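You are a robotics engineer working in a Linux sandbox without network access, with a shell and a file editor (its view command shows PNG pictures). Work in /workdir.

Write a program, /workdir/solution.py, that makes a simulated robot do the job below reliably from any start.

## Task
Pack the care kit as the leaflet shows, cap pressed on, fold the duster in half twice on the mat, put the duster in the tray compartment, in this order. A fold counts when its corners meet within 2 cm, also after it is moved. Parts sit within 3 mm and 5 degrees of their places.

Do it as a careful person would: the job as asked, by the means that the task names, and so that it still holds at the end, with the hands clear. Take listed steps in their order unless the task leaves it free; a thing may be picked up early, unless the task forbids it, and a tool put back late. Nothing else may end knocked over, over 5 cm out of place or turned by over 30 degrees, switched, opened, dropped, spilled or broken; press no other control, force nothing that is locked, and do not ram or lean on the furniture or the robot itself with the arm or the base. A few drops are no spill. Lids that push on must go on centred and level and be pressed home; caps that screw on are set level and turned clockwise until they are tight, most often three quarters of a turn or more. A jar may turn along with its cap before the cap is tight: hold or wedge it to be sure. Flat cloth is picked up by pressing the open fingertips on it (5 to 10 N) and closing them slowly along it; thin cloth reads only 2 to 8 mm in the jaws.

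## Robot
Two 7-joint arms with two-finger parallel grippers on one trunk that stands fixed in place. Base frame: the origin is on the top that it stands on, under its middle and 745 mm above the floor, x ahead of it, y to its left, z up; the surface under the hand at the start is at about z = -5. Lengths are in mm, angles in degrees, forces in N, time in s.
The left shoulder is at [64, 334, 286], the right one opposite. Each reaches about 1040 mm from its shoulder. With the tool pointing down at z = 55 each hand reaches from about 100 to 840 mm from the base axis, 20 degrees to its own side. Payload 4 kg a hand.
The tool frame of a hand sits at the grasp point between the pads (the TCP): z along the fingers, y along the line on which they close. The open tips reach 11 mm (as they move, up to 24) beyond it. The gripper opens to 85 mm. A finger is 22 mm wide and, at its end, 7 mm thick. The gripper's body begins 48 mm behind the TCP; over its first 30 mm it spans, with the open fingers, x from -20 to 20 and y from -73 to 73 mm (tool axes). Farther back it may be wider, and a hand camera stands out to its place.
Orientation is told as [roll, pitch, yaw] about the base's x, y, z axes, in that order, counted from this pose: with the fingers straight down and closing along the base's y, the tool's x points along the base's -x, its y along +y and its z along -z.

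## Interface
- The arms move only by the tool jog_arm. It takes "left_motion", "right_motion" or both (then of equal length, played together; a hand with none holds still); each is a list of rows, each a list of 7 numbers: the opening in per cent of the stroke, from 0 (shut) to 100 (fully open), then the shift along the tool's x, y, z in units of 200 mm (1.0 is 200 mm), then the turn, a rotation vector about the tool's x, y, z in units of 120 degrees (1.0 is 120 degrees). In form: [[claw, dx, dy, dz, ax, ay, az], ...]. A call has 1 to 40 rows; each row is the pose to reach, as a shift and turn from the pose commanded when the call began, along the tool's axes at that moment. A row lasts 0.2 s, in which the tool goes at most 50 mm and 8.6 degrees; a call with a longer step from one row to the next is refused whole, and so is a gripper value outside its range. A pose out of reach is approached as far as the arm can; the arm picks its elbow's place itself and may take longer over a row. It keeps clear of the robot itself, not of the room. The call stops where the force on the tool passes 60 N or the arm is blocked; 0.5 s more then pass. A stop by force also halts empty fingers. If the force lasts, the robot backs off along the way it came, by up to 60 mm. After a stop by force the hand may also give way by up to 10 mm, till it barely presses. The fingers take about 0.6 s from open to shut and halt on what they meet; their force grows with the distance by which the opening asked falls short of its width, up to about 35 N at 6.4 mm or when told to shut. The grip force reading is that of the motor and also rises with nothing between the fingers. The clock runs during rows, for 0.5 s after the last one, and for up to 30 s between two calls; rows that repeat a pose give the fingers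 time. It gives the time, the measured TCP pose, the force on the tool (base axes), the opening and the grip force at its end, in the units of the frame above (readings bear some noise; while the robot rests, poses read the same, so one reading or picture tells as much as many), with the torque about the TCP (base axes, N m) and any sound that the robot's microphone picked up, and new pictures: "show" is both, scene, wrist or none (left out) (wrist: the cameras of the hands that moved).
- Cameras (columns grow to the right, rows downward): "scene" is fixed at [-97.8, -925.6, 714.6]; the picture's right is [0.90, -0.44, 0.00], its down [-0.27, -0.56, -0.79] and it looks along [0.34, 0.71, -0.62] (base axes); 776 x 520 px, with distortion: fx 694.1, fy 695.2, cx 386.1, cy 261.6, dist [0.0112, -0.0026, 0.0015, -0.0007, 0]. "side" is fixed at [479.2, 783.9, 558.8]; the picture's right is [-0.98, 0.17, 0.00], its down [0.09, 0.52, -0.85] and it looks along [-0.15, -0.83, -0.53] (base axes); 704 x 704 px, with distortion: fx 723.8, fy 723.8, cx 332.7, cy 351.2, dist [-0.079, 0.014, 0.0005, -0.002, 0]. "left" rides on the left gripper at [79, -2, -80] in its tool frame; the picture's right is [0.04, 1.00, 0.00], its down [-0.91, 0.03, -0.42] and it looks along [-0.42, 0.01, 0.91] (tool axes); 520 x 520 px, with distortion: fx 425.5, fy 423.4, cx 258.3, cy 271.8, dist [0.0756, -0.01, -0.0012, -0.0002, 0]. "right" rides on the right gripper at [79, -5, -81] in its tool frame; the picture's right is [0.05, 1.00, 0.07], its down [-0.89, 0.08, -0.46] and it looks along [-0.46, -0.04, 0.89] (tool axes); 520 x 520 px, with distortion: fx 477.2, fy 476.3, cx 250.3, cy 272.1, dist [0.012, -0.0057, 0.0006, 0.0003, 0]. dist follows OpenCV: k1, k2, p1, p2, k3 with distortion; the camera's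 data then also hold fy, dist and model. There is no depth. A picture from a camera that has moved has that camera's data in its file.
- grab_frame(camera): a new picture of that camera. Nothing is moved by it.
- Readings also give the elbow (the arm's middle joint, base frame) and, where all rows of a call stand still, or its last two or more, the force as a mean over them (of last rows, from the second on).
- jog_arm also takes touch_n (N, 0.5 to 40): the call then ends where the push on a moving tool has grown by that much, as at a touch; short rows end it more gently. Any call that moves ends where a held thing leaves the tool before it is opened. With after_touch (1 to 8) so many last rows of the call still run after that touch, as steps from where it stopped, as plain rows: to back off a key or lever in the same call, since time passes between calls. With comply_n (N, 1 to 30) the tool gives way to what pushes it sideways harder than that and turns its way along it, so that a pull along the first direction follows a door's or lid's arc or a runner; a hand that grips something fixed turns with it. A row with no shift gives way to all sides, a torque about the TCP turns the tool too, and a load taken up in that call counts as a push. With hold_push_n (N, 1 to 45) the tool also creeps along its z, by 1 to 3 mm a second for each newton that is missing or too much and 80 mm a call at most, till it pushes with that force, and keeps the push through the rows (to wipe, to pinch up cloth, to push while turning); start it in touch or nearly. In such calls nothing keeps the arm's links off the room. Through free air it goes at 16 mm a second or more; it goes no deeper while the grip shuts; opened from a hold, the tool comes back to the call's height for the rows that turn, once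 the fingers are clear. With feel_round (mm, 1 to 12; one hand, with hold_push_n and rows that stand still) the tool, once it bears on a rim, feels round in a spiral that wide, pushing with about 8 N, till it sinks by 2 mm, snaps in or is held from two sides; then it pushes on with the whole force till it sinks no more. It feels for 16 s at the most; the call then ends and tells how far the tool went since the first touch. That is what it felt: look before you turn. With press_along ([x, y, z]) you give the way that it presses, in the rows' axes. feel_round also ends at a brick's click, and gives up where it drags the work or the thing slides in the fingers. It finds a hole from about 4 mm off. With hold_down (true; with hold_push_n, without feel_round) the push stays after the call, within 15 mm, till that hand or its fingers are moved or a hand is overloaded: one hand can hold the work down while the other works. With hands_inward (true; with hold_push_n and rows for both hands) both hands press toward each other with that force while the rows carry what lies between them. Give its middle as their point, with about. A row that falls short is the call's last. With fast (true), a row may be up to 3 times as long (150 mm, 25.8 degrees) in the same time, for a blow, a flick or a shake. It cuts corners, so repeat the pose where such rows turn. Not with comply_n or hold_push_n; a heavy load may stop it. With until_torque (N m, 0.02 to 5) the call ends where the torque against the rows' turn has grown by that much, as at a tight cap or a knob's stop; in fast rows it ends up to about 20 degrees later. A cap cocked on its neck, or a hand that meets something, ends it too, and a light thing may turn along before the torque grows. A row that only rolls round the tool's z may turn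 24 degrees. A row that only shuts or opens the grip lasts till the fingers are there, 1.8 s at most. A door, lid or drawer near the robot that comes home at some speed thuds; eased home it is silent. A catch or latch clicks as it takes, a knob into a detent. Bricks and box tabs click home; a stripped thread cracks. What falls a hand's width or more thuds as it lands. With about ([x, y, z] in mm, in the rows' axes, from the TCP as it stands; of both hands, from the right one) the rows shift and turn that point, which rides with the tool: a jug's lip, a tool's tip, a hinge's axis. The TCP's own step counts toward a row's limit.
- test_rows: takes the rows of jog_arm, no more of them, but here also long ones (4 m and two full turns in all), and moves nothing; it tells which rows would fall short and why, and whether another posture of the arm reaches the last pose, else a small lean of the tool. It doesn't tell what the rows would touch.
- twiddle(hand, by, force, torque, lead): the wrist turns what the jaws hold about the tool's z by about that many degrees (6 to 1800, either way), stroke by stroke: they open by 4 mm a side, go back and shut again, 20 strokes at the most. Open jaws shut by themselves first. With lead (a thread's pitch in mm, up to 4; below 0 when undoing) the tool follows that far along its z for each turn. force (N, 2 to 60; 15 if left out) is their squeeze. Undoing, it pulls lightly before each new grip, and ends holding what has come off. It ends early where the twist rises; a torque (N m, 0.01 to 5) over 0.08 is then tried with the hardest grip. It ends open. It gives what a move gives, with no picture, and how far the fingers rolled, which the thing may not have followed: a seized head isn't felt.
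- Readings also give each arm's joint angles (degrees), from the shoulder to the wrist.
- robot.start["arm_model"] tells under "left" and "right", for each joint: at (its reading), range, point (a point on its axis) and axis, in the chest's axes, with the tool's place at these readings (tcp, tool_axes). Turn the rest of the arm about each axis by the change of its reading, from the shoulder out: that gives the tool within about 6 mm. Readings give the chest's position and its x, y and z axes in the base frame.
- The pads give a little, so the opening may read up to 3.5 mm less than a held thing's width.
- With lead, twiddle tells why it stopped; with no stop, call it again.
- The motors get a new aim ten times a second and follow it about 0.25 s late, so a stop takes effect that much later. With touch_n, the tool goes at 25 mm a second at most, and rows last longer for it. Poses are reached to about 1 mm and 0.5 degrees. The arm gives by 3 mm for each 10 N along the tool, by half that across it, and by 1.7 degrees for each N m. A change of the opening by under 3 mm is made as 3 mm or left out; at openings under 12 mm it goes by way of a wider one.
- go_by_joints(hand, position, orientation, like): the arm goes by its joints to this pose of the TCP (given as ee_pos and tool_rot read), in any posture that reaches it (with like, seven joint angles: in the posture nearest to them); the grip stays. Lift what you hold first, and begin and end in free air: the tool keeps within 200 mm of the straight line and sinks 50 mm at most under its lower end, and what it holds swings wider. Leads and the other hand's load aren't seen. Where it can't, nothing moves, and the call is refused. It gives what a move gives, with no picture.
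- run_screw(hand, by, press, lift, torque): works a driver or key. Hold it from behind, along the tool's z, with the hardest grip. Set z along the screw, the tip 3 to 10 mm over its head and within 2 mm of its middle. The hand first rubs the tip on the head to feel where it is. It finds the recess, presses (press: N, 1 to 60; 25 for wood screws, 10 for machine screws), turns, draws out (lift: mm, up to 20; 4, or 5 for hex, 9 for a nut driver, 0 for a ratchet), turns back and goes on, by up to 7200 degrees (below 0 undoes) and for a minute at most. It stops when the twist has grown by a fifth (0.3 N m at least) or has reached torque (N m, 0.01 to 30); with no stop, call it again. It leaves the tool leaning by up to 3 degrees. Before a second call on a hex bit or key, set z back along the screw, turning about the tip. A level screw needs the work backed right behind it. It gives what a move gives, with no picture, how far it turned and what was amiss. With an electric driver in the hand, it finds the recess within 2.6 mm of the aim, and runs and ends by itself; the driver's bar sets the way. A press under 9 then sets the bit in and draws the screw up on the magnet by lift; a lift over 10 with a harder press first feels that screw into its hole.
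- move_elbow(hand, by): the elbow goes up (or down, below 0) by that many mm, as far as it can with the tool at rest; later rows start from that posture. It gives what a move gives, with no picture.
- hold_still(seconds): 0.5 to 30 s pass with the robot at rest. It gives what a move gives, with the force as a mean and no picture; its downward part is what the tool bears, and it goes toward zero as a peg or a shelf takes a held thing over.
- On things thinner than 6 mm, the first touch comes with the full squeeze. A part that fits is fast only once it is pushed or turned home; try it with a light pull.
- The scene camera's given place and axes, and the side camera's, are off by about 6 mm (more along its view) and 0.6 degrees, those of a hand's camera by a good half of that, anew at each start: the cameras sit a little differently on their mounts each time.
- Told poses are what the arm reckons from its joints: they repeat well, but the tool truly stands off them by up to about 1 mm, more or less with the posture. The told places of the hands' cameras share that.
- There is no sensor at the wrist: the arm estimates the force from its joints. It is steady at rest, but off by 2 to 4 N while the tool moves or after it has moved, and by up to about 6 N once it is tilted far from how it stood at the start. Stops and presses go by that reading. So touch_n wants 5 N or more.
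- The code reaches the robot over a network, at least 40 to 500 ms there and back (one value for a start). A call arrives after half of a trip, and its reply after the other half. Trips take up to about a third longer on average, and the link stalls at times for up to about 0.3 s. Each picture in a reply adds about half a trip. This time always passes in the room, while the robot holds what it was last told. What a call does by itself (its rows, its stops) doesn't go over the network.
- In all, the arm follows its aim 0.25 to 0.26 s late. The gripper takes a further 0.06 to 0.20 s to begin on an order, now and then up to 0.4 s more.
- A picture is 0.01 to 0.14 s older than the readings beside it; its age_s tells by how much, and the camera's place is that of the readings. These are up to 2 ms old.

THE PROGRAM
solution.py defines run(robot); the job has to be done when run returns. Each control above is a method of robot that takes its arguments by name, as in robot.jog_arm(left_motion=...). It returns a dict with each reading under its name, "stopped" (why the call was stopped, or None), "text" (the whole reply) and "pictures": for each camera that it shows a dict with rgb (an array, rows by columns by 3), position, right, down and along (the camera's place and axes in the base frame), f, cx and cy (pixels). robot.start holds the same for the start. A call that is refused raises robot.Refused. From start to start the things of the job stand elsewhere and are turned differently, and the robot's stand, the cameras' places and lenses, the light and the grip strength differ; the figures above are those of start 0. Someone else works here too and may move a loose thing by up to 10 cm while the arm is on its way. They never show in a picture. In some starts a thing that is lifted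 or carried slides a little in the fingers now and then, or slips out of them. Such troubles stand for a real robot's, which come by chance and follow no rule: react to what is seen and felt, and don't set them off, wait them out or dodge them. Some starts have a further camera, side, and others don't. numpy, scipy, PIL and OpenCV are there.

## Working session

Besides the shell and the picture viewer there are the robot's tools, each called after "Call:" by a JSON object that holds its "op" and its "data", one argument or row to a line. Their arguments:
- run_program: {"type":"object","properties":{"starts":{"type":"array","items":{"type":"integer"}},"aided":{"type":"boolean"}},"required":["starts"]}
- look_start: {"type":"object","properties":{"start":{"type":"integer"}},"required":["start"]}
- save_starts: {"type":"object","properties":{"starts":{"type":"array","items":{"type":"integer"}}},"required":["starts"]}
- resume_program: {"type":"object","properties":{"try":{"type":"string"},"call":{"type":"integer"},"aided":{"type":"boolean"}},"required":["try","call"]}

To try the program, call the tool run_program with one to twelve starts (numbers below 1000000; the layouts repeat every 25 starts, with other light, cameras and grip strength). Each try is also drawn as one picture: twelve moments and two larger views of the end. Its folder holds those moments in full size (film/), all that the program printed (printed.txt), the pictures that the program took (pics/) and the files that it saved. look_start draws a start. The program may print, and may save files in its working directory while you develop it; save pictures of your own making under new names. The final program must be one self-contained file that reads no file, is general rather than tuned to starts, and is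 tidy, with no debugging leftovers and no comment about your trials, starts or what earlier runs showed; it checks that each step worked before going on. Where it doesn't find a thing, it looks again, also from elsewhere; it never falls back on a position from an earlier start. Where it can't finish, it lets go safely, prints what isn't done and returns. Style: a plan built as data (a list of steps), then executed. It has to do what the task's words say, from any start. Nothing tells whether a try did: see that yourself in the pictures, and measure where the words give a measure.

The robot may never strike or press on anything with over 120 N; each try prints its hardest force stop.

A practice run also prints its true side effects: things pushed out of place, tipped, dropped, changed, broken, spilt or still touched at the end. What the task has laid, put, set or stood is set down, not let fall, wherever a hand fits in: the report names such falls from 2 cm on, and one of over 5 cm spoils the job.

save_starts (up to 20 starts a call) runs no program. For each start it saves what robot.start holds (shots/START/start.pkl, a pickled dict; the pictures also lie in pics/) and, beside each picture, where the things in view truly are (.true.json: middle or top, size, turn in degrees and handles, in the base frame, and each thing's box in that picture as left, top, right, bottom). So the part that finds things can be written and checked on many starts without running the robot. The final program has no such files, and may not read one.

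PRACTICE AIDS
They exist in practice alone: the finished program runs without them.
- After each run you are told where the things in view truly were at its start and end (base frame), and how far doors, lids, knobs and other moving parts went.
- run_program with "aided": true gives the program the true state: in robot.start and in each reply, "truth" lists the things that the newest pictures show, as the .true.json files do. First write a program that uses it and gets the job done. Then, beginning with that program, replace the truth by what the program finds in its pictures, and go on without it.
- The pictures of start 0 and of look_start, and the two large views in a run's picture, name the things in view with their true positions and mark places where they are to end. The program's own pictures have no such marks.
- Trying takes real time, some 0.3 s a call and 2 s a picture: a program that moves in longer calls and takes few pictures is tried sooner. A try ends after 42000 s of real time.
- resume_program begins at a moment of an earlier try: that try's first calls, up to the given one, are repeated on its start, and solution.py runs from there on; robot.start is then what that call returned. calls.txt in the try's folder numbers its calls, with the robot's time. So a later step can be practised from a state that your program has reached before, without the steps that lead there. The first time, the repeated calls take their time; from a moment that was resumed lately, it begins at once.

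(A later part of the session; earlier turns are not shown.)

View /workdir/v/m.png

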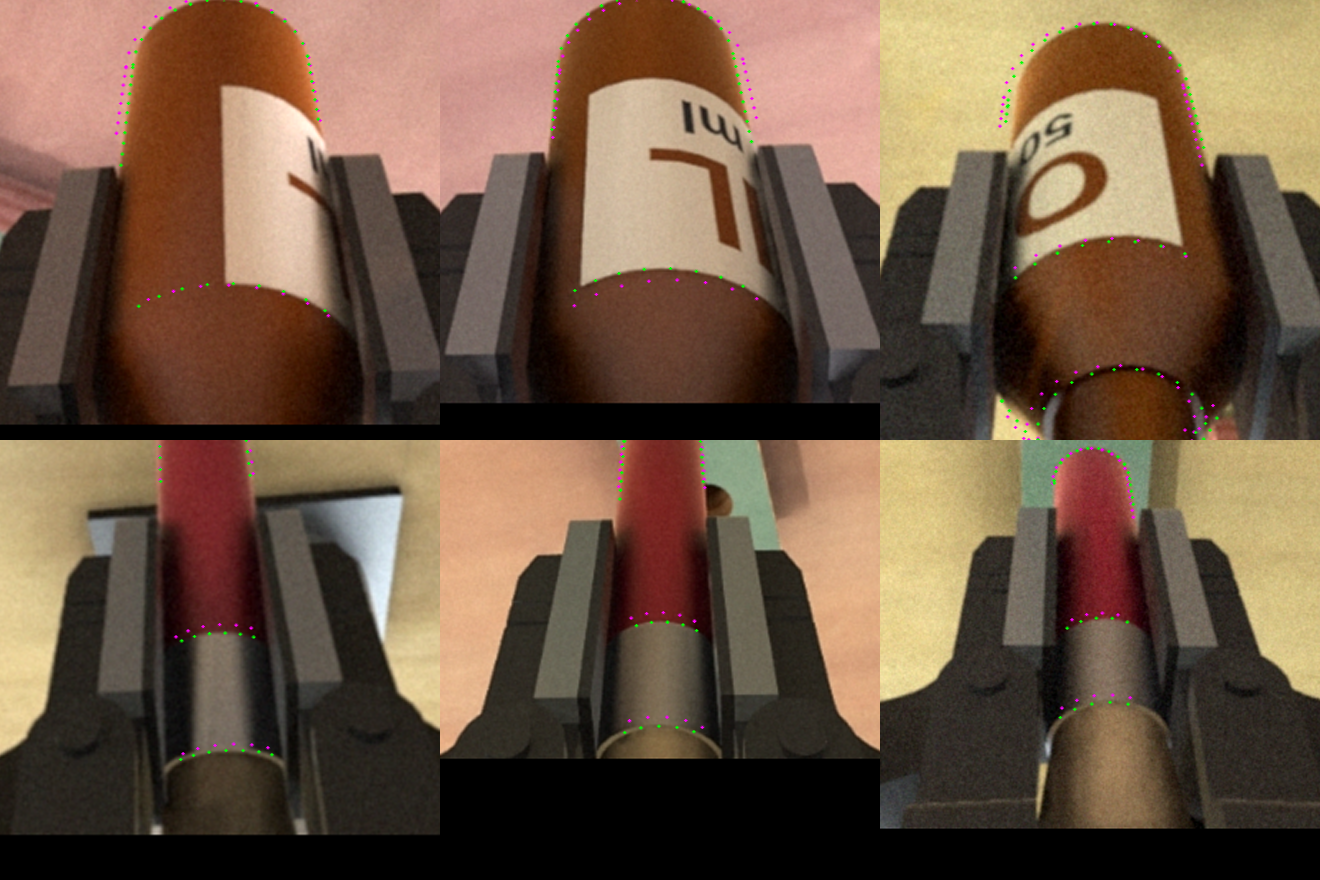

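```bash
cd /workdir && wc -l src/*.py && cat src/a_base.py src/b_arm.py
```

```text
  142 src/a_base.py
  252 src/b_arm.py
  292 src/c_see.py
  127 src/d_things.py
  263 src/e_bench.py
  340 src/f_pack.py
  118 src/g_cloth.py
  141 src/h_fold.py
   63 src/z_plan.py
 1738 total
"""Pack the care kit, fold the duster twice on the mat and lay it in the tray's compartment.

Lengths are in mm, angles in degrees and forces in N. The frames of the tray and of the mat have
x pointing away from the robot, y to its left and z up.
"""
from contextlib import suppress
from dataclasses import dataclass, replace
from functools import cached_property, lru_cache
from itertools import islice, permutations, product

import cv2
import numpy as np
from scipy.optimize import linear_sum_assignment
from scipy.spatial.transform import Rotation

X, Y, Z = np.eye(3)
FINGERS_DOWN = np.diag([-1.0, 1.0, -1.0])


class Trouble(Exception):
    """A step did not work out."""


# ---------------------------------------------------------------------------------------------
# Geometry
# ---------------------------------------------------------------------------------------------

def norm(vector):
    return np.linalg.norm(vector, axis=-1)


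def unit(vector):
    return vector / np.maximum(norm(vector), 1e-9)[..., None]


def level(vector):
    return vector * [1, 1, 0]


def bearing(vector):
    return np.degrees(np.arctan2(vector[1], vector[0]))


def wrap(angle, period=360):
    return (angle + period / 2) % period - period / 2


def sin(angle):
    return np.sin(np.radians(angle))


def cos(angle):
    return np.cos(np.radians(angle))


def spin(rotation_vector):
    return cv2.Rodrigues(np.radians(np.asarray(rotation_vector, float)))[0]


def spin_of(axes):
    return Rotation.from_matrix(axes).as_rotvec(degrees=True)


def hand_axes(yaw, pitch=0.0):
    """Tool axes with the fingers down, tipped about their closing line (camera up if above 0)."""
    return spin(yaw * Z) @ spin(pitch * Y) @ FINGERS_DOWN


@dataclass(frozen=True)
class Pose:
    """A frame: its origin and, as columns, its axes."""
    at: np.ndarray
    axes: np.ndarray

    def __matmul__(self, other):
        return Pose(self.out(other.at), self.axes @ other.axes)

    def __add__(self, shift):
        return Pose(self.at + shift, self.axes)

    def out(self, points):
        return np.asarray(points, float) @ self.axes.T + self.at

    def into(self, points):
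        return (points - self.at) @ self.axes

    def inverse(self):
        return Pose(-self.at @ self.axes, self.axes.T)

    def turned(self, rotation_vector):
        return Pose(self.at, spin(rotation_vector) @ self.axes)

    def toward(self, other, share):
        return Pose(self.at + share * (other.at - self.at),
                    self.axes @ spin(share * spin_of(self.axes.T @ other.axes)))

    @property
    def yaw(self):
        return bearing(self.axes[:, 0])


def upright(at, yaw=0.0):
    return Pose(np.asarray(at, float), spin(yaw * Z))


@dataclass(frozen=True)
class Block:
    """A box that the hands keep clear of; its edges along z are rounded."""
    pose: Pose
    low: tuple
    high: tuple
    rounding: float = 0.0

    @cached_property
    def top(self):
        return self.pose.out(list(product(*zip(self.low, self.high))))[:, 2].max()

    def distance(self, points):
        local = self.pose.into(points)
        beyond = np.maximum(self.low - local, local - self.high)
        across = beyond[..., :2] + self.rounding
        side = norm(np.maximum(across, 0)) + np.minimum(across.max(-1), 0) - self.rounding
        end = beyond[..., 2]
        return np.hypot(np.maximum(side, 0), np.maximum(end, 0)) + np.minimum(np.maximum(side, end), 0)


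def pillar(at, radius, bottom, top):
    return Block(upright(level(at)), (-radius, -radius, bottom), (radius, radius, top), radius)


def box_skin(low, high, spacing):
    """Points on the faces of a box."""
    ticks = [np.linspace(a, b, int(np.ceil((b - a) / spacing)) + 1) for a, b in zip(low, high)]
    grid = np.stack(np.meshgrid(*ticks), -1).reshape(-1, 3)
    return grid[(np.isclose(grid, low) | np.isclose(grid, high)).any(1)]


def ring(radius, height, count):
    angles = (np.arange(count) + 0.5) * 360 / count
    return np.c_[radius * cos(angles), radius * sin(angles), np.full(count, height)]


# ---------------------------------------------------------------------------------------------
# The arms
# ---------------------------------------------------------------------------------------------

STROKE = 85.0
PAD_HALF_WIDTH = 11.0
LINK_RADIUS = 46.0


def tip_reach(gap):
    """How far the fingertips stand beyond the TCP; they swing on a linkage."""
    return np.sqrt(57.1 ** 2 - (gap / 2 - 5) ** 2) - 32.6


def finger_boxes(gap):
    """Pad, back and knuckle of both fingers, each as its low and high corner in the tool frame."""
    inner, tip = gap / 2, tip_reach(gap)
    boxes = [((-11, inner, tip - 40), (11, inner + 7.5, tip)),
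             ((-11, inner + 7, tip - 40), (11, inner + 14, tip - 6)),
             ((-16, inner, tip - 70), (16, inner + 31, tip - 39))]
    return boxes + [((a[0], -b[1], a[2]), (b[0], -a[1], b[2])) for a, b in boxes]


@lru_cache(None)
def hand_skin(gap):
    """Points on the fingers, linkage, palm, counterweight, cameras and wrist, in the tool frame."""
    linkage = 64 + gap / 8
    boxes = [((-10, -linkage, -90), (10, linkage, -50)), ((-20, -42, -100), (20, 42, -48)),
             ((-55, -16, -119), (-30, 16, -82)), ((63, -13, -115), (97, 13, -83)),
             ((35, -46, -165), (80, 46, -142))]
    return np.vstack([box_skin(*box, 8) for box in finger_boxes(gap)]
                     + [box_skin(*box, 16) for box in boxes]
                     + [ring(39 if z > -260 else 55, z, 14) for z in range(-100, -350, -20)])


class Arm:
    """One arm: its readings, and its kinematics with the elbow straight above the reach."""

    def __init__(self, body, name):
        self.body, self.name = body, name
        model = body.reply["arm_model"][name]
        points = np.array(model["point"]) + body.reply["chest position"]
        self.shoulder = level(points[0]) + points[1, 2] * Z
        self.upper, self.fore = norm(points[3] - points[1]), norm(points[5] - points[3])
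        self.hand = norm(np.subtract(model["tcp"], model["point"][5]))
        self.sense = np.sign(model["axis"][0][2])
        self.limits = np.array(model["range"])
        self.aim = self.pose
        self.aim_gap = min(self.gap, STROKE)
        self.load = np.empty((0, 3))
        self.camera_error = upright(np.zeros(3))
        self.mount = self.pose.inverse() @ self.look().camera

    def reading(self, key):
        return np.array(self.body.reply[f"{self.name}_{key}"], float)

    @property
    def pose(self):
        turn = Rotation.from_euler("xyz", self.reading("tool_rot"), degrees=True)
        return Pose(self.reading("ee_pos"), turn.as_matrix() @ FINGERS_DOWN)

    @property
    def gap(self):
        return float(self.reading("finger_gap"))

    @property
    def holds_something(self):
        return self.aim_gap == 0 and self.gap > 0.7

    def joints_for(self, pose):
        wrist = pose.at - self.hand * pose.axes[:, 2] - self.shoulder
        stretch = (wrist @ wrist - self.upper ** 2 - self.fore ** 2) / (2 * self.upper * self.fore)
        elbow = np.degrees(np.arccos(np.clip(stretch, -1, 1)))
        lift = bearing([wrist[2], norm(wrist[:2])]) - bearing(
            [self.upper + self.fore * cos(elbow), self.fore * sin(elbow)])
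        rest = (spin(bearing(wrist) * Z) @ spin((lift + elbow) * Y)).T @ pose.axes * [-1, -1, 1]
        twist = wrap(bearing(rest[:, 2]), 180)
        rest = spin(-twist * Z) @ rest
        bend, roll = bearing([rest[2, 2], rest[0, 2]]), bearing([rest[1, 1], rest[1, 0]])
        return np.array([self.sense * bearing(wrist), lift, 0, elbow,
                         -self.sense * twist, bend, -self.sense * roll])

    def pose_for(self, joints):
        twists = joints[::2] * self.sense * [1, -1, -1, -1]
        at, axes = self.shoulder, np.eye(3)
        for twist, bend, length in zip(twists, joints[1::2], (self.upper, self.fore, self.hand)):
            axes = axes @ spin(twist * Z) @ spin(bend * Y)
            at = at + length * axes[:, 2]
        return Pose(at, axes @ spin(twists[3] * Z) * [-1, -1, 1])

    def links(self, joints):
        """Points along the middle of the upper arm and the forearm."""
        upper, fore = (spin(self.sense * joints[0] * Z) @ spin(bend * Y) @ Z for bend in np.cumsum(joints[[1, 3]]))
        shares = np.linspace(0, 1, 10)[1:, None]
        return self.shoulder + np.vstack([shares * self.upper * upper, self.upper * upper + shares * self.fore * fore])

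    def slack(self, pose):
        """Degrees left to the nearest joint limit; a nearly straight elbow counts as one."""
        joints = self.joints_for(pose)
        return min((joints - self.limits[:, 0]).min(), (self.limits[:, 1] - joints).min(),
                   (joints[3] - 14) / 2)

    def move(self, *waypoints, **options):
        return self.body.move({self: waypoints}, **options)

    def set_gap(self, gap, rows=2):
        self.move((self.aim, gap), rows=rows, dwell=1)

    def settle(self, pose):
        """Go to a pose nearby and take out what the joints' friction leaves over."""
        for _ in range(4):
            self.aim = self.pose
            self.move(pose, step=20, dwell=1)
            self.check()
            if norm(self.pose.at - pose.at) < 0.3:
                break

    def swing(self, pose):
        """Go to a pose by the joints, in the planned posture."""
        angles = Rotation.from_matrix(pose.axes @ FINGERS_DOWN).as_euler("xyz", degrees=True)
        reply = self.body.call("go_by_joints", hand=self.name, position=pose.at.tolist(),
                               orientation=angles.tolist(), like=self.joints_for(pose).tolist())
        self.aim = self.pose if reply["stopped"] else pose
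        self.check()

    def check(self):
        if self.body.reply["stopped"]:
            raise Trouble(f"the {self.name} arm was stopped: {self.body.reply['stopped']}")

    def clearance(self, poses, blocks, gap=None, load=None):
        """The least distance from the hand and its load, at these poses, to the blocks."""
        skin = np.vstack([hand_skin(round(self.aim_gap if gap is None else gap)),
                          self.load if load is None else load])
        points = np.vstack([pose.out(skin) for pose in poses])
        coarse = points[::12]
        near = [block for block in blocks if block.distance(coarse).min() < 90]
        return min([block.distance(points).min() for block in near], default=50.0)

    def raised(self, pose, height, radius, straight):
        """The pose moved up to a height and out from the arm's column, where it is short of them."""
        outward = level(pose.at - self.shoulder)
        return Pose(pose.at + max(0, height - pose.at[2]) * Z + max(0, radius - norm(outward)) * unit(outward),
                    hand_axes(bearing(pose.axes[:, 1]) - 90) if straight else pose.axes)

    def sweep(self, start, end):
        """The tool's poses while the joints go evenly from one set of angles to another."""
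        count = int(np.abs((end - start) * [3, 3, 2, 3, 1, 2, 0.8]).max() / 6) + 3
        return [self.pose_for(joints) for joints in np.linspace(start, end, count)]

    def route(self, goal, blocks):
        """The lowest chain of joint moves to the goal that stays clear of the blocks."""
        start, here = self.pose, self.reading("joint angles")
        wanted = min(20, self.clearance([start, goal], blocks) - 2)
        floor = min(start.at[2], goal.at[2])
        routes = []
        for straight, rise, radius in product((False, True), (0, 40, 80, 130, 200, 280), (0, 180, 320)):
            first, last = (self.raised(pose, floor + rise, radius, straight) for pose in (start, goal))
            routes.append([first, last])
        for rise in (0, 80, 160):
            first, last = (self.raised(pose, floor + rise, 0, False) for pose in (start, goal))
            for a, b in permutations(map(self.joints_for, (first, last))):
                routes.append([first, self.pose_for(np.r_[a[0], b[1:]]), last])
        best, widest = None, min(3, wanted)
        for vias in routes:
            route = [via for via in vias if min(norm(via.at - start.at), norm(via.at - goal.at)) > 5] + [goal]
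            if any(self.slack(via) < 0 for via in route[:-1]):
                continue
            stops = [here] + [self.joints_for(pose) for pose in route]
            room = self.clearance([pose for a, b in zip(stops, stops[1:]) for pose in self.sweep(a, b)], blocks)
            if room >= wanted:
                return route
            if room > widest:
                best, widest = route, room
        if best is None:
            raise Trouble(f"the {self.name} arm has no clear way")
        return best

    def travel(self, goal, blocks):
        """Go to a pose by a clear way; a load is carried slowly."""
        for pose in self.route(goal, blocks):
            if len(self.load):
                if self.move(*self.sweep(self.joints_for(self.aim), self.joints_for(pose))[1:], step=22):
                    continue
                self.check()
            self.swing(pose)

    def look(self):
        return View(self, self.body.robot.grab_frame(camera=self.name)["pictures"][self.name])

    def blocks(self):
        """Its hand, cameras and links, for the other arm to keep clear of."""
        return [Block(self.pose, (-45, -75, -330), (45, 75, -45), 30), Block(self.pose, (-16, -60, -45), (16, 60, 25)),
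                Block(self.pose, (-55, -46, -165), (97, 46, -83)),
                *(pillar(point, LINK_RADIUS, point[2] - LINK_RADIUS, point[2] + LINK_RADIUS)
                  for point in self.links(self.joints_for(self.pose))[1::2])]


class Body:
    """The robot: both arms, their cameras and the latest readings."""

    def __init__(self, robot):
        self.robot, self.reply = robot, robot.start
        self.left, self.right = Arm(self, "left"), Arm(self, "right")

    def call(self, control, **arguments):
        try:
            self.reply = getattr(self.robot, control)(**arguments)
        except self.robot.Refused as refusal:
            raise Trouble(f"{control} was refused: {refusal}") from None
        return self.reply

    def move(self, paths, step=40.0, rows=1, dwell=0, **options):
        """Lead hands together along straight lines through waypoints: poses or (pose, gap) pairs.

        Each leg takes at least so many rows, of at most one step each. Tells whether all were run.
        """
        tracks = {arm: [(arm.aim, arm.aim_gap)] for arm in paths}
        for ends in zip(*paths.values()):
            legs = [(track, *track[-1], *(end if isinstance(end, tuple) else (end, track[-1][1])))
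                    for track, end in zip(tracks.values(), ends)]
            count = int(np.ceil(max(max(rows, norm(b.at - a.at) / step, norm(spin_of(a.axes.T @ b.axes)) / 8)
                                    for _, a, _, b, _ in legs)))
            for track, a, gap_a, b, gap_b in legs:
                track += [(a.toward(b, share), gap_a + share * (gap_b - gap_a))
                          for share in np.arange(1, count + 1) / count]
        tracks = {arm: track[1:] + track[-1:] * dwell for arm, track in tracks.items()}
        for first in range(0, max(map(len, tracks.values())), 40):
            motions = {}
            for arm, track in tracks.items():
                batch, back = track[first:first + 40], arm.aim.inverse()
                motions[f"{arm.name}_motion"] = [
                    np.r_[np.clip(100 * gap / STROKE, 0, 100), (back @ pose).at / 200,
                          spin_of((back @ pose).axes) / 120].tolist() for pose, gap in batch]
                arm.aim, arm.aim_gap = batch[-1]
            reply = self.call("jog_arm", **motions, **options)
            cut_short = bool(reply["stopped"]) or "out of reach" in reply["text"]
            if cut_short or "hold_push_n" in options:
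                for arm in paths:
                    arm.aim = arm.pose
            if cut_short:
                return False
        return True

    def blocks(self, table):
        """The robot's own columns, foot plates, shoulders and middle post."""
        blocks = [pillar(np.zeros(3), 47, table, 400), Block(upright(np.zeros(3)), (-80, -25, 60), (80, 25, 135))]
        for arm in (self.left, self.right):
            blocks += [pillar(arm.shoulder, 48, table, 330), pillar(arm.shoulder, 75, 190, 335),
                       Block(upright(level(arm.shoulder)), (-56, -56, table), (56, 56, 1))]
        return blocks
```

```bash
cd /workdir && cat src/c_see.py src/d_things.py
```

```text
# ---------------------------------------------------------------------------------------------
# Seeing
# ---------------------------------------------------------------------------------------------

def sample(image, pixels):
    """The image's values at pixels of any array shape; zero outside it."""
    flat = pixels.reshape(-1, 2).astype(np.float32)
    padded = np.resize(flat, (-(-max(len(flat), 1) // 512), 512, 2))
    values = cv2.remap(image, padded, None, cv2.INTER_LINEAR)
    return values.reshape(-1, *image.shape[2:])[:len(flat)].reshape(pixels.shape[:-1] + image.shape[2:])


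def blur(image, sigma):
    return cv2.GaussianBlur(image, (0, 0), sigma)


def sharpness(slope, brightness):
    """From 0 to 1, how surely a change of colour from pixel to pixel is an edge."""
    return slope ** 2 / (slope ** 2 + (1 + 0.015 * brightness) ** 2)


class View:
    """A hand camera's picture. It shares the arm's correction of where that camera sits."""

    def __init__(self, arm, picture):
        self.arm, self.tool = arm, arm.pose
        self.rgb = picture["rgb"].astype(np.float32)
        self.soft = blur(self.rgb, 0.7)
        axes = np.transpose([picture["right"], picture["down"], picture["along"]])
        self.told = Pose(np.array(picture["position"]), Rotation.from_matrix(axes).as_matrix())
        self.focal = np.array([picture["f"], picture.get("fy", picture["f"])])
        self.middle = np.array([picture["cx"], picture["cy"]])
        self.lens = picture.get("dist", np.zeros(5))
        self.free = np.zeros(self.rgb.shape[:2], np.float32)
        self.free[3:-3, 3:-3] = 1
        for low, high in finger_boxes(arm.gap):
            corners = self.tool.out(box_skin(np.subtract(low, 1.2), np.add(high, 1.2), 100))
            cv2.fillConvexPoly(self.free, cv2.convexHull(self.project(corners).astype(np.int32)), 0)

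    @property
    def camera(self):
        return self.told @ self.arm.camera_error

    @cached_property
    def grain(self):
        """The picture smoothed, with how speckled it is as a fourth colour."""
        grey = self.rgb.mean(-1)
        speckle = cv2.medianBlur(abs(blur(grey, 0.6) - cv2.medianBlur(grey, 5)), 5)
        return blur(np.dstack([self.rgb, 25 * np.minimum(speckle, 0.03 * grey)]), 1.5)

    def project(self, points):
        local = self.camera.into(points)
        x, y = (local[..., axis] / np.maximum(local[..., 2], 1) for axis in (0, 1))
        k1, k2, p1, p2, k3 = self.lens
        r2 = np.minimum(x * x + y * y, 1.5)
        gain = 1 + r2 * (k1 + r2 * (k2 + r2 * k3)) + 2 * np.clip(p1 * y + p2 * x, -0.1, 0.1)
        return np.stack([x * gain + p2 * r2, y * gain + p1 * r2], -1) * self.focal + self.middle

    def sees(self, points, blocks=()):
        """Which points are in the picture and hidden neither by the fingers nor by the blocks."""
        seen = sample(self.free, self.project(points)) > 0.99
        if len(blocks) and seen.any():
            rays = points + np.arange(2, 150, 5)[:, None, None] * unit(self.camera.at - points)
            for block in blocks:
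                if block.distance(rays[::3, ::6]).min() < 25:
                    seen &= block.distance(rays).min(0) > 0.5
        return seen

    def edges(self, points, tangents, reach, rough=False):
        """Seek the edge across each outline point: the direction sought, the offset and its weight.

        The edge of a rough thing is sought in a wide band, and also where its speckles begin.
        """
        pixels = self.project(points)
        along = unit(self.project(points + 0.5 * tangents) - pixels)
        across = along[:, ::-1] * [1, -1]
        offsets = np.arange(-reach - 1, reach + 1.1, 0.5)
        band = np.linspace(-1, 1, 15 if rough else 3)
        half_band = 5 * self.focal[0] / norm(points - self.camera.at)[:, None] if rough else 1.5
        patch = sample(self.rgb if rough else self.soft,
                       pixels + offsets[:, None, None] * across + band[:, None, None, None] * half_band * along)
        colours = patch.mean(0)
        brightness = colours.mean(-1)[2:-2]
        if rough:
            colours = np.dstack([colours, 4 * np.minimum(patch.mean(-1).std(0), 0.12 * brightness.mean())])
        slope = norm(colours[4:] + colours[3:-1] - colours[1:-3] - colours[:-4]) / 3
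        offsets = offsets[2:-2, None]
        crest = (slope[1:-1] >= slope[2:]) & (slope[1:-1] >= slope[:-2])
        slant = 0 if rough else norm(patch[-1] - patch[0])[2:-2] / 3
        sure = sharpness(np.maximum(slope - 2 * slant, 0), brightness)
        merit = crest * (sure * slope ** 0.3 * np.exp(-(offsets / reach) ** 2))[1:-1]
        best, each = merit.argmax(0) + 1, np.arange(len(points))
        before, peak, after = (slope[best + step, each] for step in (-1, 0, 1))
        between = np.clip(0.25 * (after - before) / np.maximum(2 * peak - before - after, 1e-6), -0.3, 0.3)
        return across, offsets[best, 0] + between, sure[best, each] * crest[best - 1, each]

    def match(self, shape, pose, reach, blocks=()):
        """The points of a shape's outline that show, in its own frame, and the edges near them."""
        points, tangents = shape.outline(pose.into(self.camera.at))
        seen = self.sees(pose.out(points), blocks)
        if not seen.any():
            return points[:0], np.empty((0, 2)), np.empty(0), np.empty(0)
        return points[seen], *self.edges(pose.out(points[seen]), tangents[seen] @ pose.axes.T, reach, shape.rough)


def hits(shape, pose, views, blocks=()):
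    """From 0 to 1, how well each point of a shape's outline at this pose lies on an edge in the views."""
    matches = (view.match(shape, pose, 4, blocks) for view in views)
    return np.concatenate([[]] + [weights * np.exp(-(offsets / 1.8) ** 4) for _, _, offsets, weights in matches])


def support(shape, pose, views, blocks=()):
    """The share of a shape's outline that lies on edges."""
    found = hits(shape, pose, views, blocks)
    return found.sum() / max(len(found), 30)


def tone_miss(tone, points, views):
    """How far what the views show at the points is from a tone; 1 is a clear miss.

    A tone is the share of red less that of blue, the log of the brightness against the picture's, and the speckle.
    """
    tones = []
    for view in views:
        if view.sees(points).mean() > 0.7:
            *colour, speckle = np.median(sample(view.grain, view.project(points)), 0) + 3
            tones.append(((colour[0] - colour[2]) / sum(colour), np.log(np.mean(colour) / np.median(view.soft[::8, ::8])),
                          speckle / np.mean(colour)))
    return norm((np.median(tones, 0) - tone) / (0.2, 1.0, 0.5)) if tones else 1.5


def fit(shape, pose, views, give, blocks=(), reaches=(10, 6, 4, 3), pivot=None, camera_give=(0,) * 6):
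    """Move a shape until its outline lies on the edges in the views.

    The gives tell how far it, and the camera on the hand, may shift along and turn about their axes.
    It turns about its middle, or else about the pivot.
    """
    pivot = upright(shape.height / 2 * Z if pivot is None else pivot)
    scale = np.r_[give, camera_give].astype(float)
    if not views:
        return pose
    loose, arm = scale > 0, views[0].arm
    camera_error, amounts = arm.camera_error, np.zeros(loose.sum())

    def placed(amounts):
        change = np.zeros(12)
        change[loose] = amounts * scale[loose]
        arm.camera_error = camera_error @ Pose(change[6:9], spin(change[9:]))
        return pose @ pivot @ Pose(change[:3], spin(change[3:6])) @ pivot.inverse()

    def misses(amounts, targets):
        now = placed(amounts)
        return np.concatenate([[]] + [(view.project(now.out(points)) * across).sum(1) - marks
                                      for view, points, across, marks in targets])

    for reach in reaches:
        now, targets, sureness = placed(amounts), [], []
        for view in views:
            points, across, offsets, weights = view.match(shape, now, reach, blocks)
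            targets.append((view, points, across, (view.project(now.out(points)) * across).sum(1) + offsets))
            sureness = np.r_[sureness, weights]
        first = misses(amounts, targets)
        slopes = np.array([(misses(amounts + step, targets) - first) / 0.01 for step in 0.01 * np.eye(len(amounts))])
        change = 0 * amounts
        for tolerance in reach * np.array([1, 0.5, 0.3, 0.2, 0.2, 0.2]):
            weighted = slopes * sureness ** 2 / (1 + ((first + change @ slopes) / tolerance) ** 2)
            change = -np.linalg.solve(weighted @ slopes.T + np.eye(len(amounts)), weighted @ first + amounts)
        amounts = amounts + change
    return placed(amounts)


def best_fit(shape, guesses, views, give, blocks=(), reaches=(6, 4, 3)):
    """Fit each guess; gives the poses with their support, best first."""
    poses = [fit(shape, guess, views, give, blocks, reaches) for guess in guesses]
    return sorted(((pose, support(shape, pose, views, blocks)) for pose in poses), key=lambda each: -each[1])


def edge_map(views, grid, rough):
    """The edges that the views show on a level grid: sureness and twice their direction, as complex numbers."""
    total, count = 0, 0.3
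    for view in views:
        pixels = view.project(grid)
        seen = cv2.erode(sample(view.free, pixels), np.ones((3, 3)))
        image = sample(view.grain if rough else view.soft, pixels)
        slopes = cv2.Sobel(image, -1, 0, 1, scale=0.125) - 1j * cv2.Sobel(image, -1, 1, 0, scale=0.125)
        edges = (slopes ** 2).sum(-1) + 1e-6
        total = total + seen * edges / abs(edges) * sharpness(abs(edges) ** 0.5 / 2, image[..., :3].mean(-1))
        count = count + seen
    return total / count


def seek(shape, rests, views, middle, span, pixel=1.5):
    """Likely poses of a shape around a place, best first. Each rest is a height and turn it may have."""
    ticks = np.arange(-span, span, pixel)
    grid = level(middle) + ticks[:, None, None] * Y + ticks[None, :, None] * X
    maps, best, which = {}, np.zeros(grid.shape[:2], np.float32), np.zeros(grid.shape[:2], int)
    for index, rest in enumerate(rests):
        points, tangents = shape.outline(rest.into(300 * Z))
        points, tangents = rest.out(points), tangents @ rest.axes.T
        height = round(np.quantile(points[:, 2], 0.4, method="lower"))
        if height not in maps:
            maps[height] = edge_map(views, grid + height * Z, shape.rough)
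        cells = np.round(points[:, 1::-1] / pixel).astype(int)
        size = abs(cells).max() + 3
        kernel = np.zeros((2 * size + 1, 2 * size + 1), complex)
        np.add.at(kernel, tuple(cells.T + size), (tangents[:, 0] + 1j * tangents[:, 1]) ** 2 / len(points))
        score = sum(cv2.filter2D(part(maps[height]), -1, blur(part(kernel), 0.7)) for part in (np.real, np.imag))
        which[score > best] = index
        best = np.maximum(best, score)
    peaks = np.argwhere((best == cv2.dilate(best, np.ones((9, 9)))) & (best > 0.1))
    return [rests[which[cell]] + grid[cell] for cell in sorted(map(tuple, peaks), key=lambda cell: -best[cell])]


def line_outline(start, end, spacing, margin=0.0):
    """Points along a line, short of its ends by the margin, and their tangents."""
    start, end = np.asarray(start, float), np.asarray(end, float)
    length = norm(end - start) - 2 * margin
    count = max(round(length / spacing), 1)
    tangents = np.tile(unit(end - start), (count, 1))
    return start + tangents * (margin + length * (np.arange(count)[:, None] + 0.5) / count), tangents


def joined(outlines):
    return tuple(np.vstack(column) for column in zip(*outlines))


def rectangle_outline(x, y, half_x, half_y, spacing):
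    corners = np.array([[1, 1, 0], [-1, 1, 0], [-1, -1, 0], [1, -1, 0]]) * [half_x, half_y, 0] + [x, y, 0]
    return joined(line_outline(corners[index - 1], corners[index], spacing) for index in range(4))


def circle_outline(x, y, z, radius, count):
    spokes = ring(1.0, 0.0, count)
    return radius * spokes + [x, y, z], np.cross(Z, spokes)


class Flat:
    """A shape that is known by lines in one plane."""
    rough, height = False, 0

    def __init__(self, *outlines):
        self.points, self.tangents = joined(outlines)

    def outline(self, _eye):
        return self.points, self.tangents


class Round:
    """A turned shape, known by its radius at each height and by the rings that show on it."""
    rough = False

    def __init__(self, profile, rings):
        self.profile = profile
        self.radii, self.heights = np.transpose(profile)
        self.half, self.height = (self.radii.max(),) * 2, self.heights.max()
        self.skin = np.vstack([ring(np.interp(z, self.heights, self.radii), z, 18)
                               for z in np.unique(np.r_[self.heights, np.arange(0, self.height, 10)])])
        self.rings = joined(circle_outline(0, 0, z, radius, round(10 + 1.5 * radius)) for radius, z in rings)

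    def outline(self, eye):
        outlines = [self.rings]
        for (r0, z0), (r1, z1) in zip(self.profile, self.profile[1:]):
            grazing = (r0 + (r1 - r0) * (eye[2] - z0) / (z1 - z0)) / max(norm(eye[:2]), 1e-6)
            if z1 - z0 > 4 and abs(grazing) < 1:
                for side in (-1, 1):
                    spoke = spin((bearing(eye) + side * np.degrees(np.arccos(grazing))) * Z) @ X
                    outlines.append(line_outline(r0 * spoke + z0 * Z, r1 * spoke + z1 * Z, 2.5))
        points, tangents = joined(outlines)
        rays = points + np.geomspace(1, 90, 14)[:, None, None] * unit(eye - points)
        inside = norm(rays[..., :2]) < np.interp(rays[..., 2], self.heights, self.radii, 0, 0) - 0.1
        shown = ~inside.any(0)
        return points[shown], tangents[shown]


class Speckled:
    """A box with a speckled skin."""
    rough = True

    def __init__(self, half, height):
        self.half, self.height = half, height
        self.skin = box_skin((-half[0], -half[1], 0), (*half, height), 10)

    def outline(self, eye):
        half, middle = np.r_[self.half, self.height / 2], self.height / 2 * Z
        outlines = []
        for signs in map(np.array, product((-1, 0, 1), repeat=3)):
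            if np.count_nonzero(signs) == 2 and (signs * (eye - middle) > half).any():
                centre, along = middle + signs * half, (signs == 0) * half
                outlines.append(line_outline(centre - along, centre + along, 3, margin=3))
        return joined(outlines)


# ---------------------------------------------------------------------------------------------
# The things of the job
# ---------------------------------------------------------------------------------------------

@dataclass(frozen=True, eq=False)
class Part:
    """A part of the kit, with its seat in the tray. Its frame is in the middle of its foot."""
    name: str
    shape: object
    seat: Pose
    depth: float      # how far it goes into its seat
    overlap: float    # how far down from its top the fingers reach
    tone: tuple

    @property
    def middle(self):
        return self.shape.height / 2 * Z

    @property
    def skin(self):
        return self.shape.skin

    def block(self, pose):
        x, y = self.shape.half
        return Block(pose, (-x, -y, 0), (x, y, self.shape.height), 0 if self.shape.rough else x)

    def turned(self, pose, rotation_vector):
        """The pose turned about the part's middle, in the part's own axes."""
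        return pose @ Pose(self.middle, spin(rotation_vector)) @ upright(-self.middle)

    def rest(self, spot, axes):
        """Its pose with these axes, resting on a level surface with its middle above the spot."""
        pose = Pose(-level(axes @ self.middle), axes)
        return pose + spot + -pose.out(self.skin)[:, 2].min() * Z

    def rests(self, floor, fallen, coarse=False):
        """The poses in which it may stand, or also lie, on a level surface at the origin."""
        if self.shape.rough:
            turns = product([0 * X, 90 * X, 90 * Y] if fallen else [0 * X], range(0, 180, 20 if coarse else 12))
        else:
            turns = [(0 * X, 0)] + [(90 * Y, yaw) for yaw in range(0, 360, 20 if coarse else 6) if fallen]
            turns += [(180 * X, 0)] if fallen and self.shape.height < 2 * self.shape.half[0] else []
        return [self.rest(floor * Z, spin(yaw * Z) @ spin(tip)) for tip, yaw in turns]

    def tone_miss(self, pose, views):
        core = np.vstack([self.middle + share * (self.skin - self.middle) for share in (0.3, 0.7)])
        return tone_miss(self.tone, pose.out(core), views)


STICK = Round([(6, 0), (7, 1), (7, 58), (6, 60)], [(7, 1), (6.1, 60)])
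TIN = Part("wax tin", Round([(24, 0), (25, 1.2), (25, 27), (24, 28)], [(25, 1.2), (24.3, 27.8), (20.2, 28)]),
           upright([-66, 60, -14]), 14, 16, (0.0, 0.2, 0.15))
CORK = Part("cork block", Speckled((22.5, 15), 34), upright([-56, -3, -18], 90), 18, 18, (0.12, 0.15, 0.75))
BOTTLE = Part("oil bottle", Round([(15, 0), (16, 1.2), (16, 60), (9, 72), (7.8, 72.1), (7.8, 83), (7, 84)],
                                  [(16, 1.2), (16, 60), (9, 72), (7.4, 83.7)]),
              upright([-60, -66, -24]), 24, 52, (0.33, -0.55, 0.3))
CAP = Part("bottle cap", Round([(11.5, 0), (11.5, 16), (10.5, 17)], [(8.3, 0), (11.5, 0), (10.9, 16.7)]),
           BOTTLE.seat + 72 * Z, 12, 13, (0.0, 0.5, 0.1))
WHITE = Part("white wax stick", STICK, upright([-130, -69, -24]), 24, 28, (0.03, 0.3, 0.15))
WALNUT = Part("walnut wax stick", STICK, upright([-130, -23, -24]), 24, 28, (0.18, -0.9, 0.3))
BEECH = Part("beech wax stick", STICK, upright([-130, 23, -24]), 24, 28, (0.25, -0.05, 0.2))
BRUSH = Part("wax brush", Round([(7, 0), (8, 1), (8, 54), (8.2, 70), (9.5, 84), (7, 90)],
                                [(8, 1), (8.1, 54), (8.4, 70), (7.1, 90)]),
             upright([-130, 69, -24]), 24, 55, (0.25, -0.3, 0.2))
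LOOSE, RACKED = (TIN, CORK, BOTTLE, CAP), (WHITE, WALNUT, BEECH, BRUSH)
EITHER_END_UP = (CORK, WHITE, WALNUT, BEECH)

TRAY_HALF, TRAY_HEIGHT = (168, 100), 30
COMPARTMENT_MIDDLE, COMPARTMENT_HALF, COMPARTMENT_DEPTH = (70, 0), (90, 92), 24
TRAY = Flat(rectangle_outline(0, 0, *TRAY_HALF, 12), rectangle_outline(*COMPARTMENT_MIDDLE, *COMPARTMENT_HALF, 12),
            rectangle_outline(*CORK.seat.at[:2], 15.5, 23, 6),
            *(circle_outline(*part.seat.at[:2], 0, radius, round(8 + radius / 1.5)) for part, radius in
              ((TIN, 25.4), (BOTTLE, 16.5), (WHITE, 7.5), (WALNUT, 7.5), (BEECH, 7.5), (BRUSH, 8.5))))
RACK_HALF, RACK_HEIGHT, RACK_HOLES, RACK_DEPTH = (100, 19), 18, (-75, -25, 25, 75), 14
RACK_TONE = (0.0, -0.3, 0.25)
RACK = Flat(rectangle_outline(0, 0, *RACK_HALF, 5))
MAT_HALF, MAT_HEIGHT = (175, 190), 3
MAT = Flat(rectangle_outline(0, 0, *MAT_HALF, 12))
LEAFLET_HALF, LEAFLET_RISE, LEAFLET_DEPTH = 210, np.array([138, 0, 262]), 200
LEAFLET = Flat(line_outline(-LEAFLET_HALF * Y, LEAFLET_HALF * Y, 7),
               *(line_outline(side * Y, side * Y + LEAFLET_RISE / 25, 2) for side in (-LEAFLET_HALF, LEAFLET_HALF)))
DUSTER_HALF, DUSTER_SHORT_HALF, FOLDED = 139, 135, 138


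def stripe(start, end):
    """Both edges of one of the duster's red lines."""
    aside = 2.15 * np.cross(Z, unit(np.subtract(end, start)))
    return joined(line_outline(start + side * aside, end + side * aside, 12, margin=5) for side in (-1, 1))


class Face(Flat):
    """The upper face of the duster: its hems and lines, spots between the lines, and a fringe of spots beside it."""

    def __init__(self, name, xs, ys, outlines, fringe):
        super().__init__(*outlines)
        self.name = name
        self.spots = np.vstack([ring(20, 0, 4) + middle for middle in product(xs, ys, [0])])
        self.fringe = np.vstack([line_outline((*a, 0), (*b, 0), 15)[0] for a, b in zip(fringe, fringe[1:])])


def yellowness(points, views):
    """The log of green over blue at each point that shows."""
    colours = np.vstack([sample(view.soft, view.project(points))[view.sees(points)] for view in views]) + 15
    return np.log(colours[:, 1] / colours[:, 2])


def cover(points, views, tone=None):
    """The share of the points that are as yellow as the tone or, without one, as the best of them."""
    yellow = yellowness(points, views)
    return np.mean(yellow > (tone or np.quantile(yellow, 0.75)) - 0.3) if len(yellow) else 0


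DUSTER = Face("open duster", (-105, -35, 35, 105), (-105, -35, 35, 105),
              [rectangle_outline(0, 0, DUSTER_HALF, DUSTER_SHORT_HALF, 9),
               *(stripe((x, -DUSTER_SHORT_HALF, 0), (x, DUSTER_SHORT_HALF, 0)) for x in (-70, 0, 70))],
              [(-161, -161), (-161, 161), (161, 161)])
# Once the duster is folded, its frame is at its near left corner.
STRIP = Face("duster folded once", (35, 100), (-35, -105, -160),
             [line_outline(0 * X, 110 * X, 6), line_outline(0 * Y, -190 * Y, 8), stripe((70, 0, 0), (70, -190, 0)),
              *(stripe((0, y, 0), (110, y, 0)) for y in (-70, -140))],
             [(-22, -170), (-22, 22), (158, 22), (158, -170)])
SQUARE = Face("duster folded twice", (35, 100), (-35, -100),
              [line_outline(0 * X, 100 * X, 6), line_outline(0 * Y, -100 * Y, 6),
               stripe((70, 0, 0), (70, -110, 0)), stripe((0, -70, 0), (110, -70, 0))],
              [(-22, -156), (-22, 22), (156, 22), (156, -156), (-22, -156)])
```

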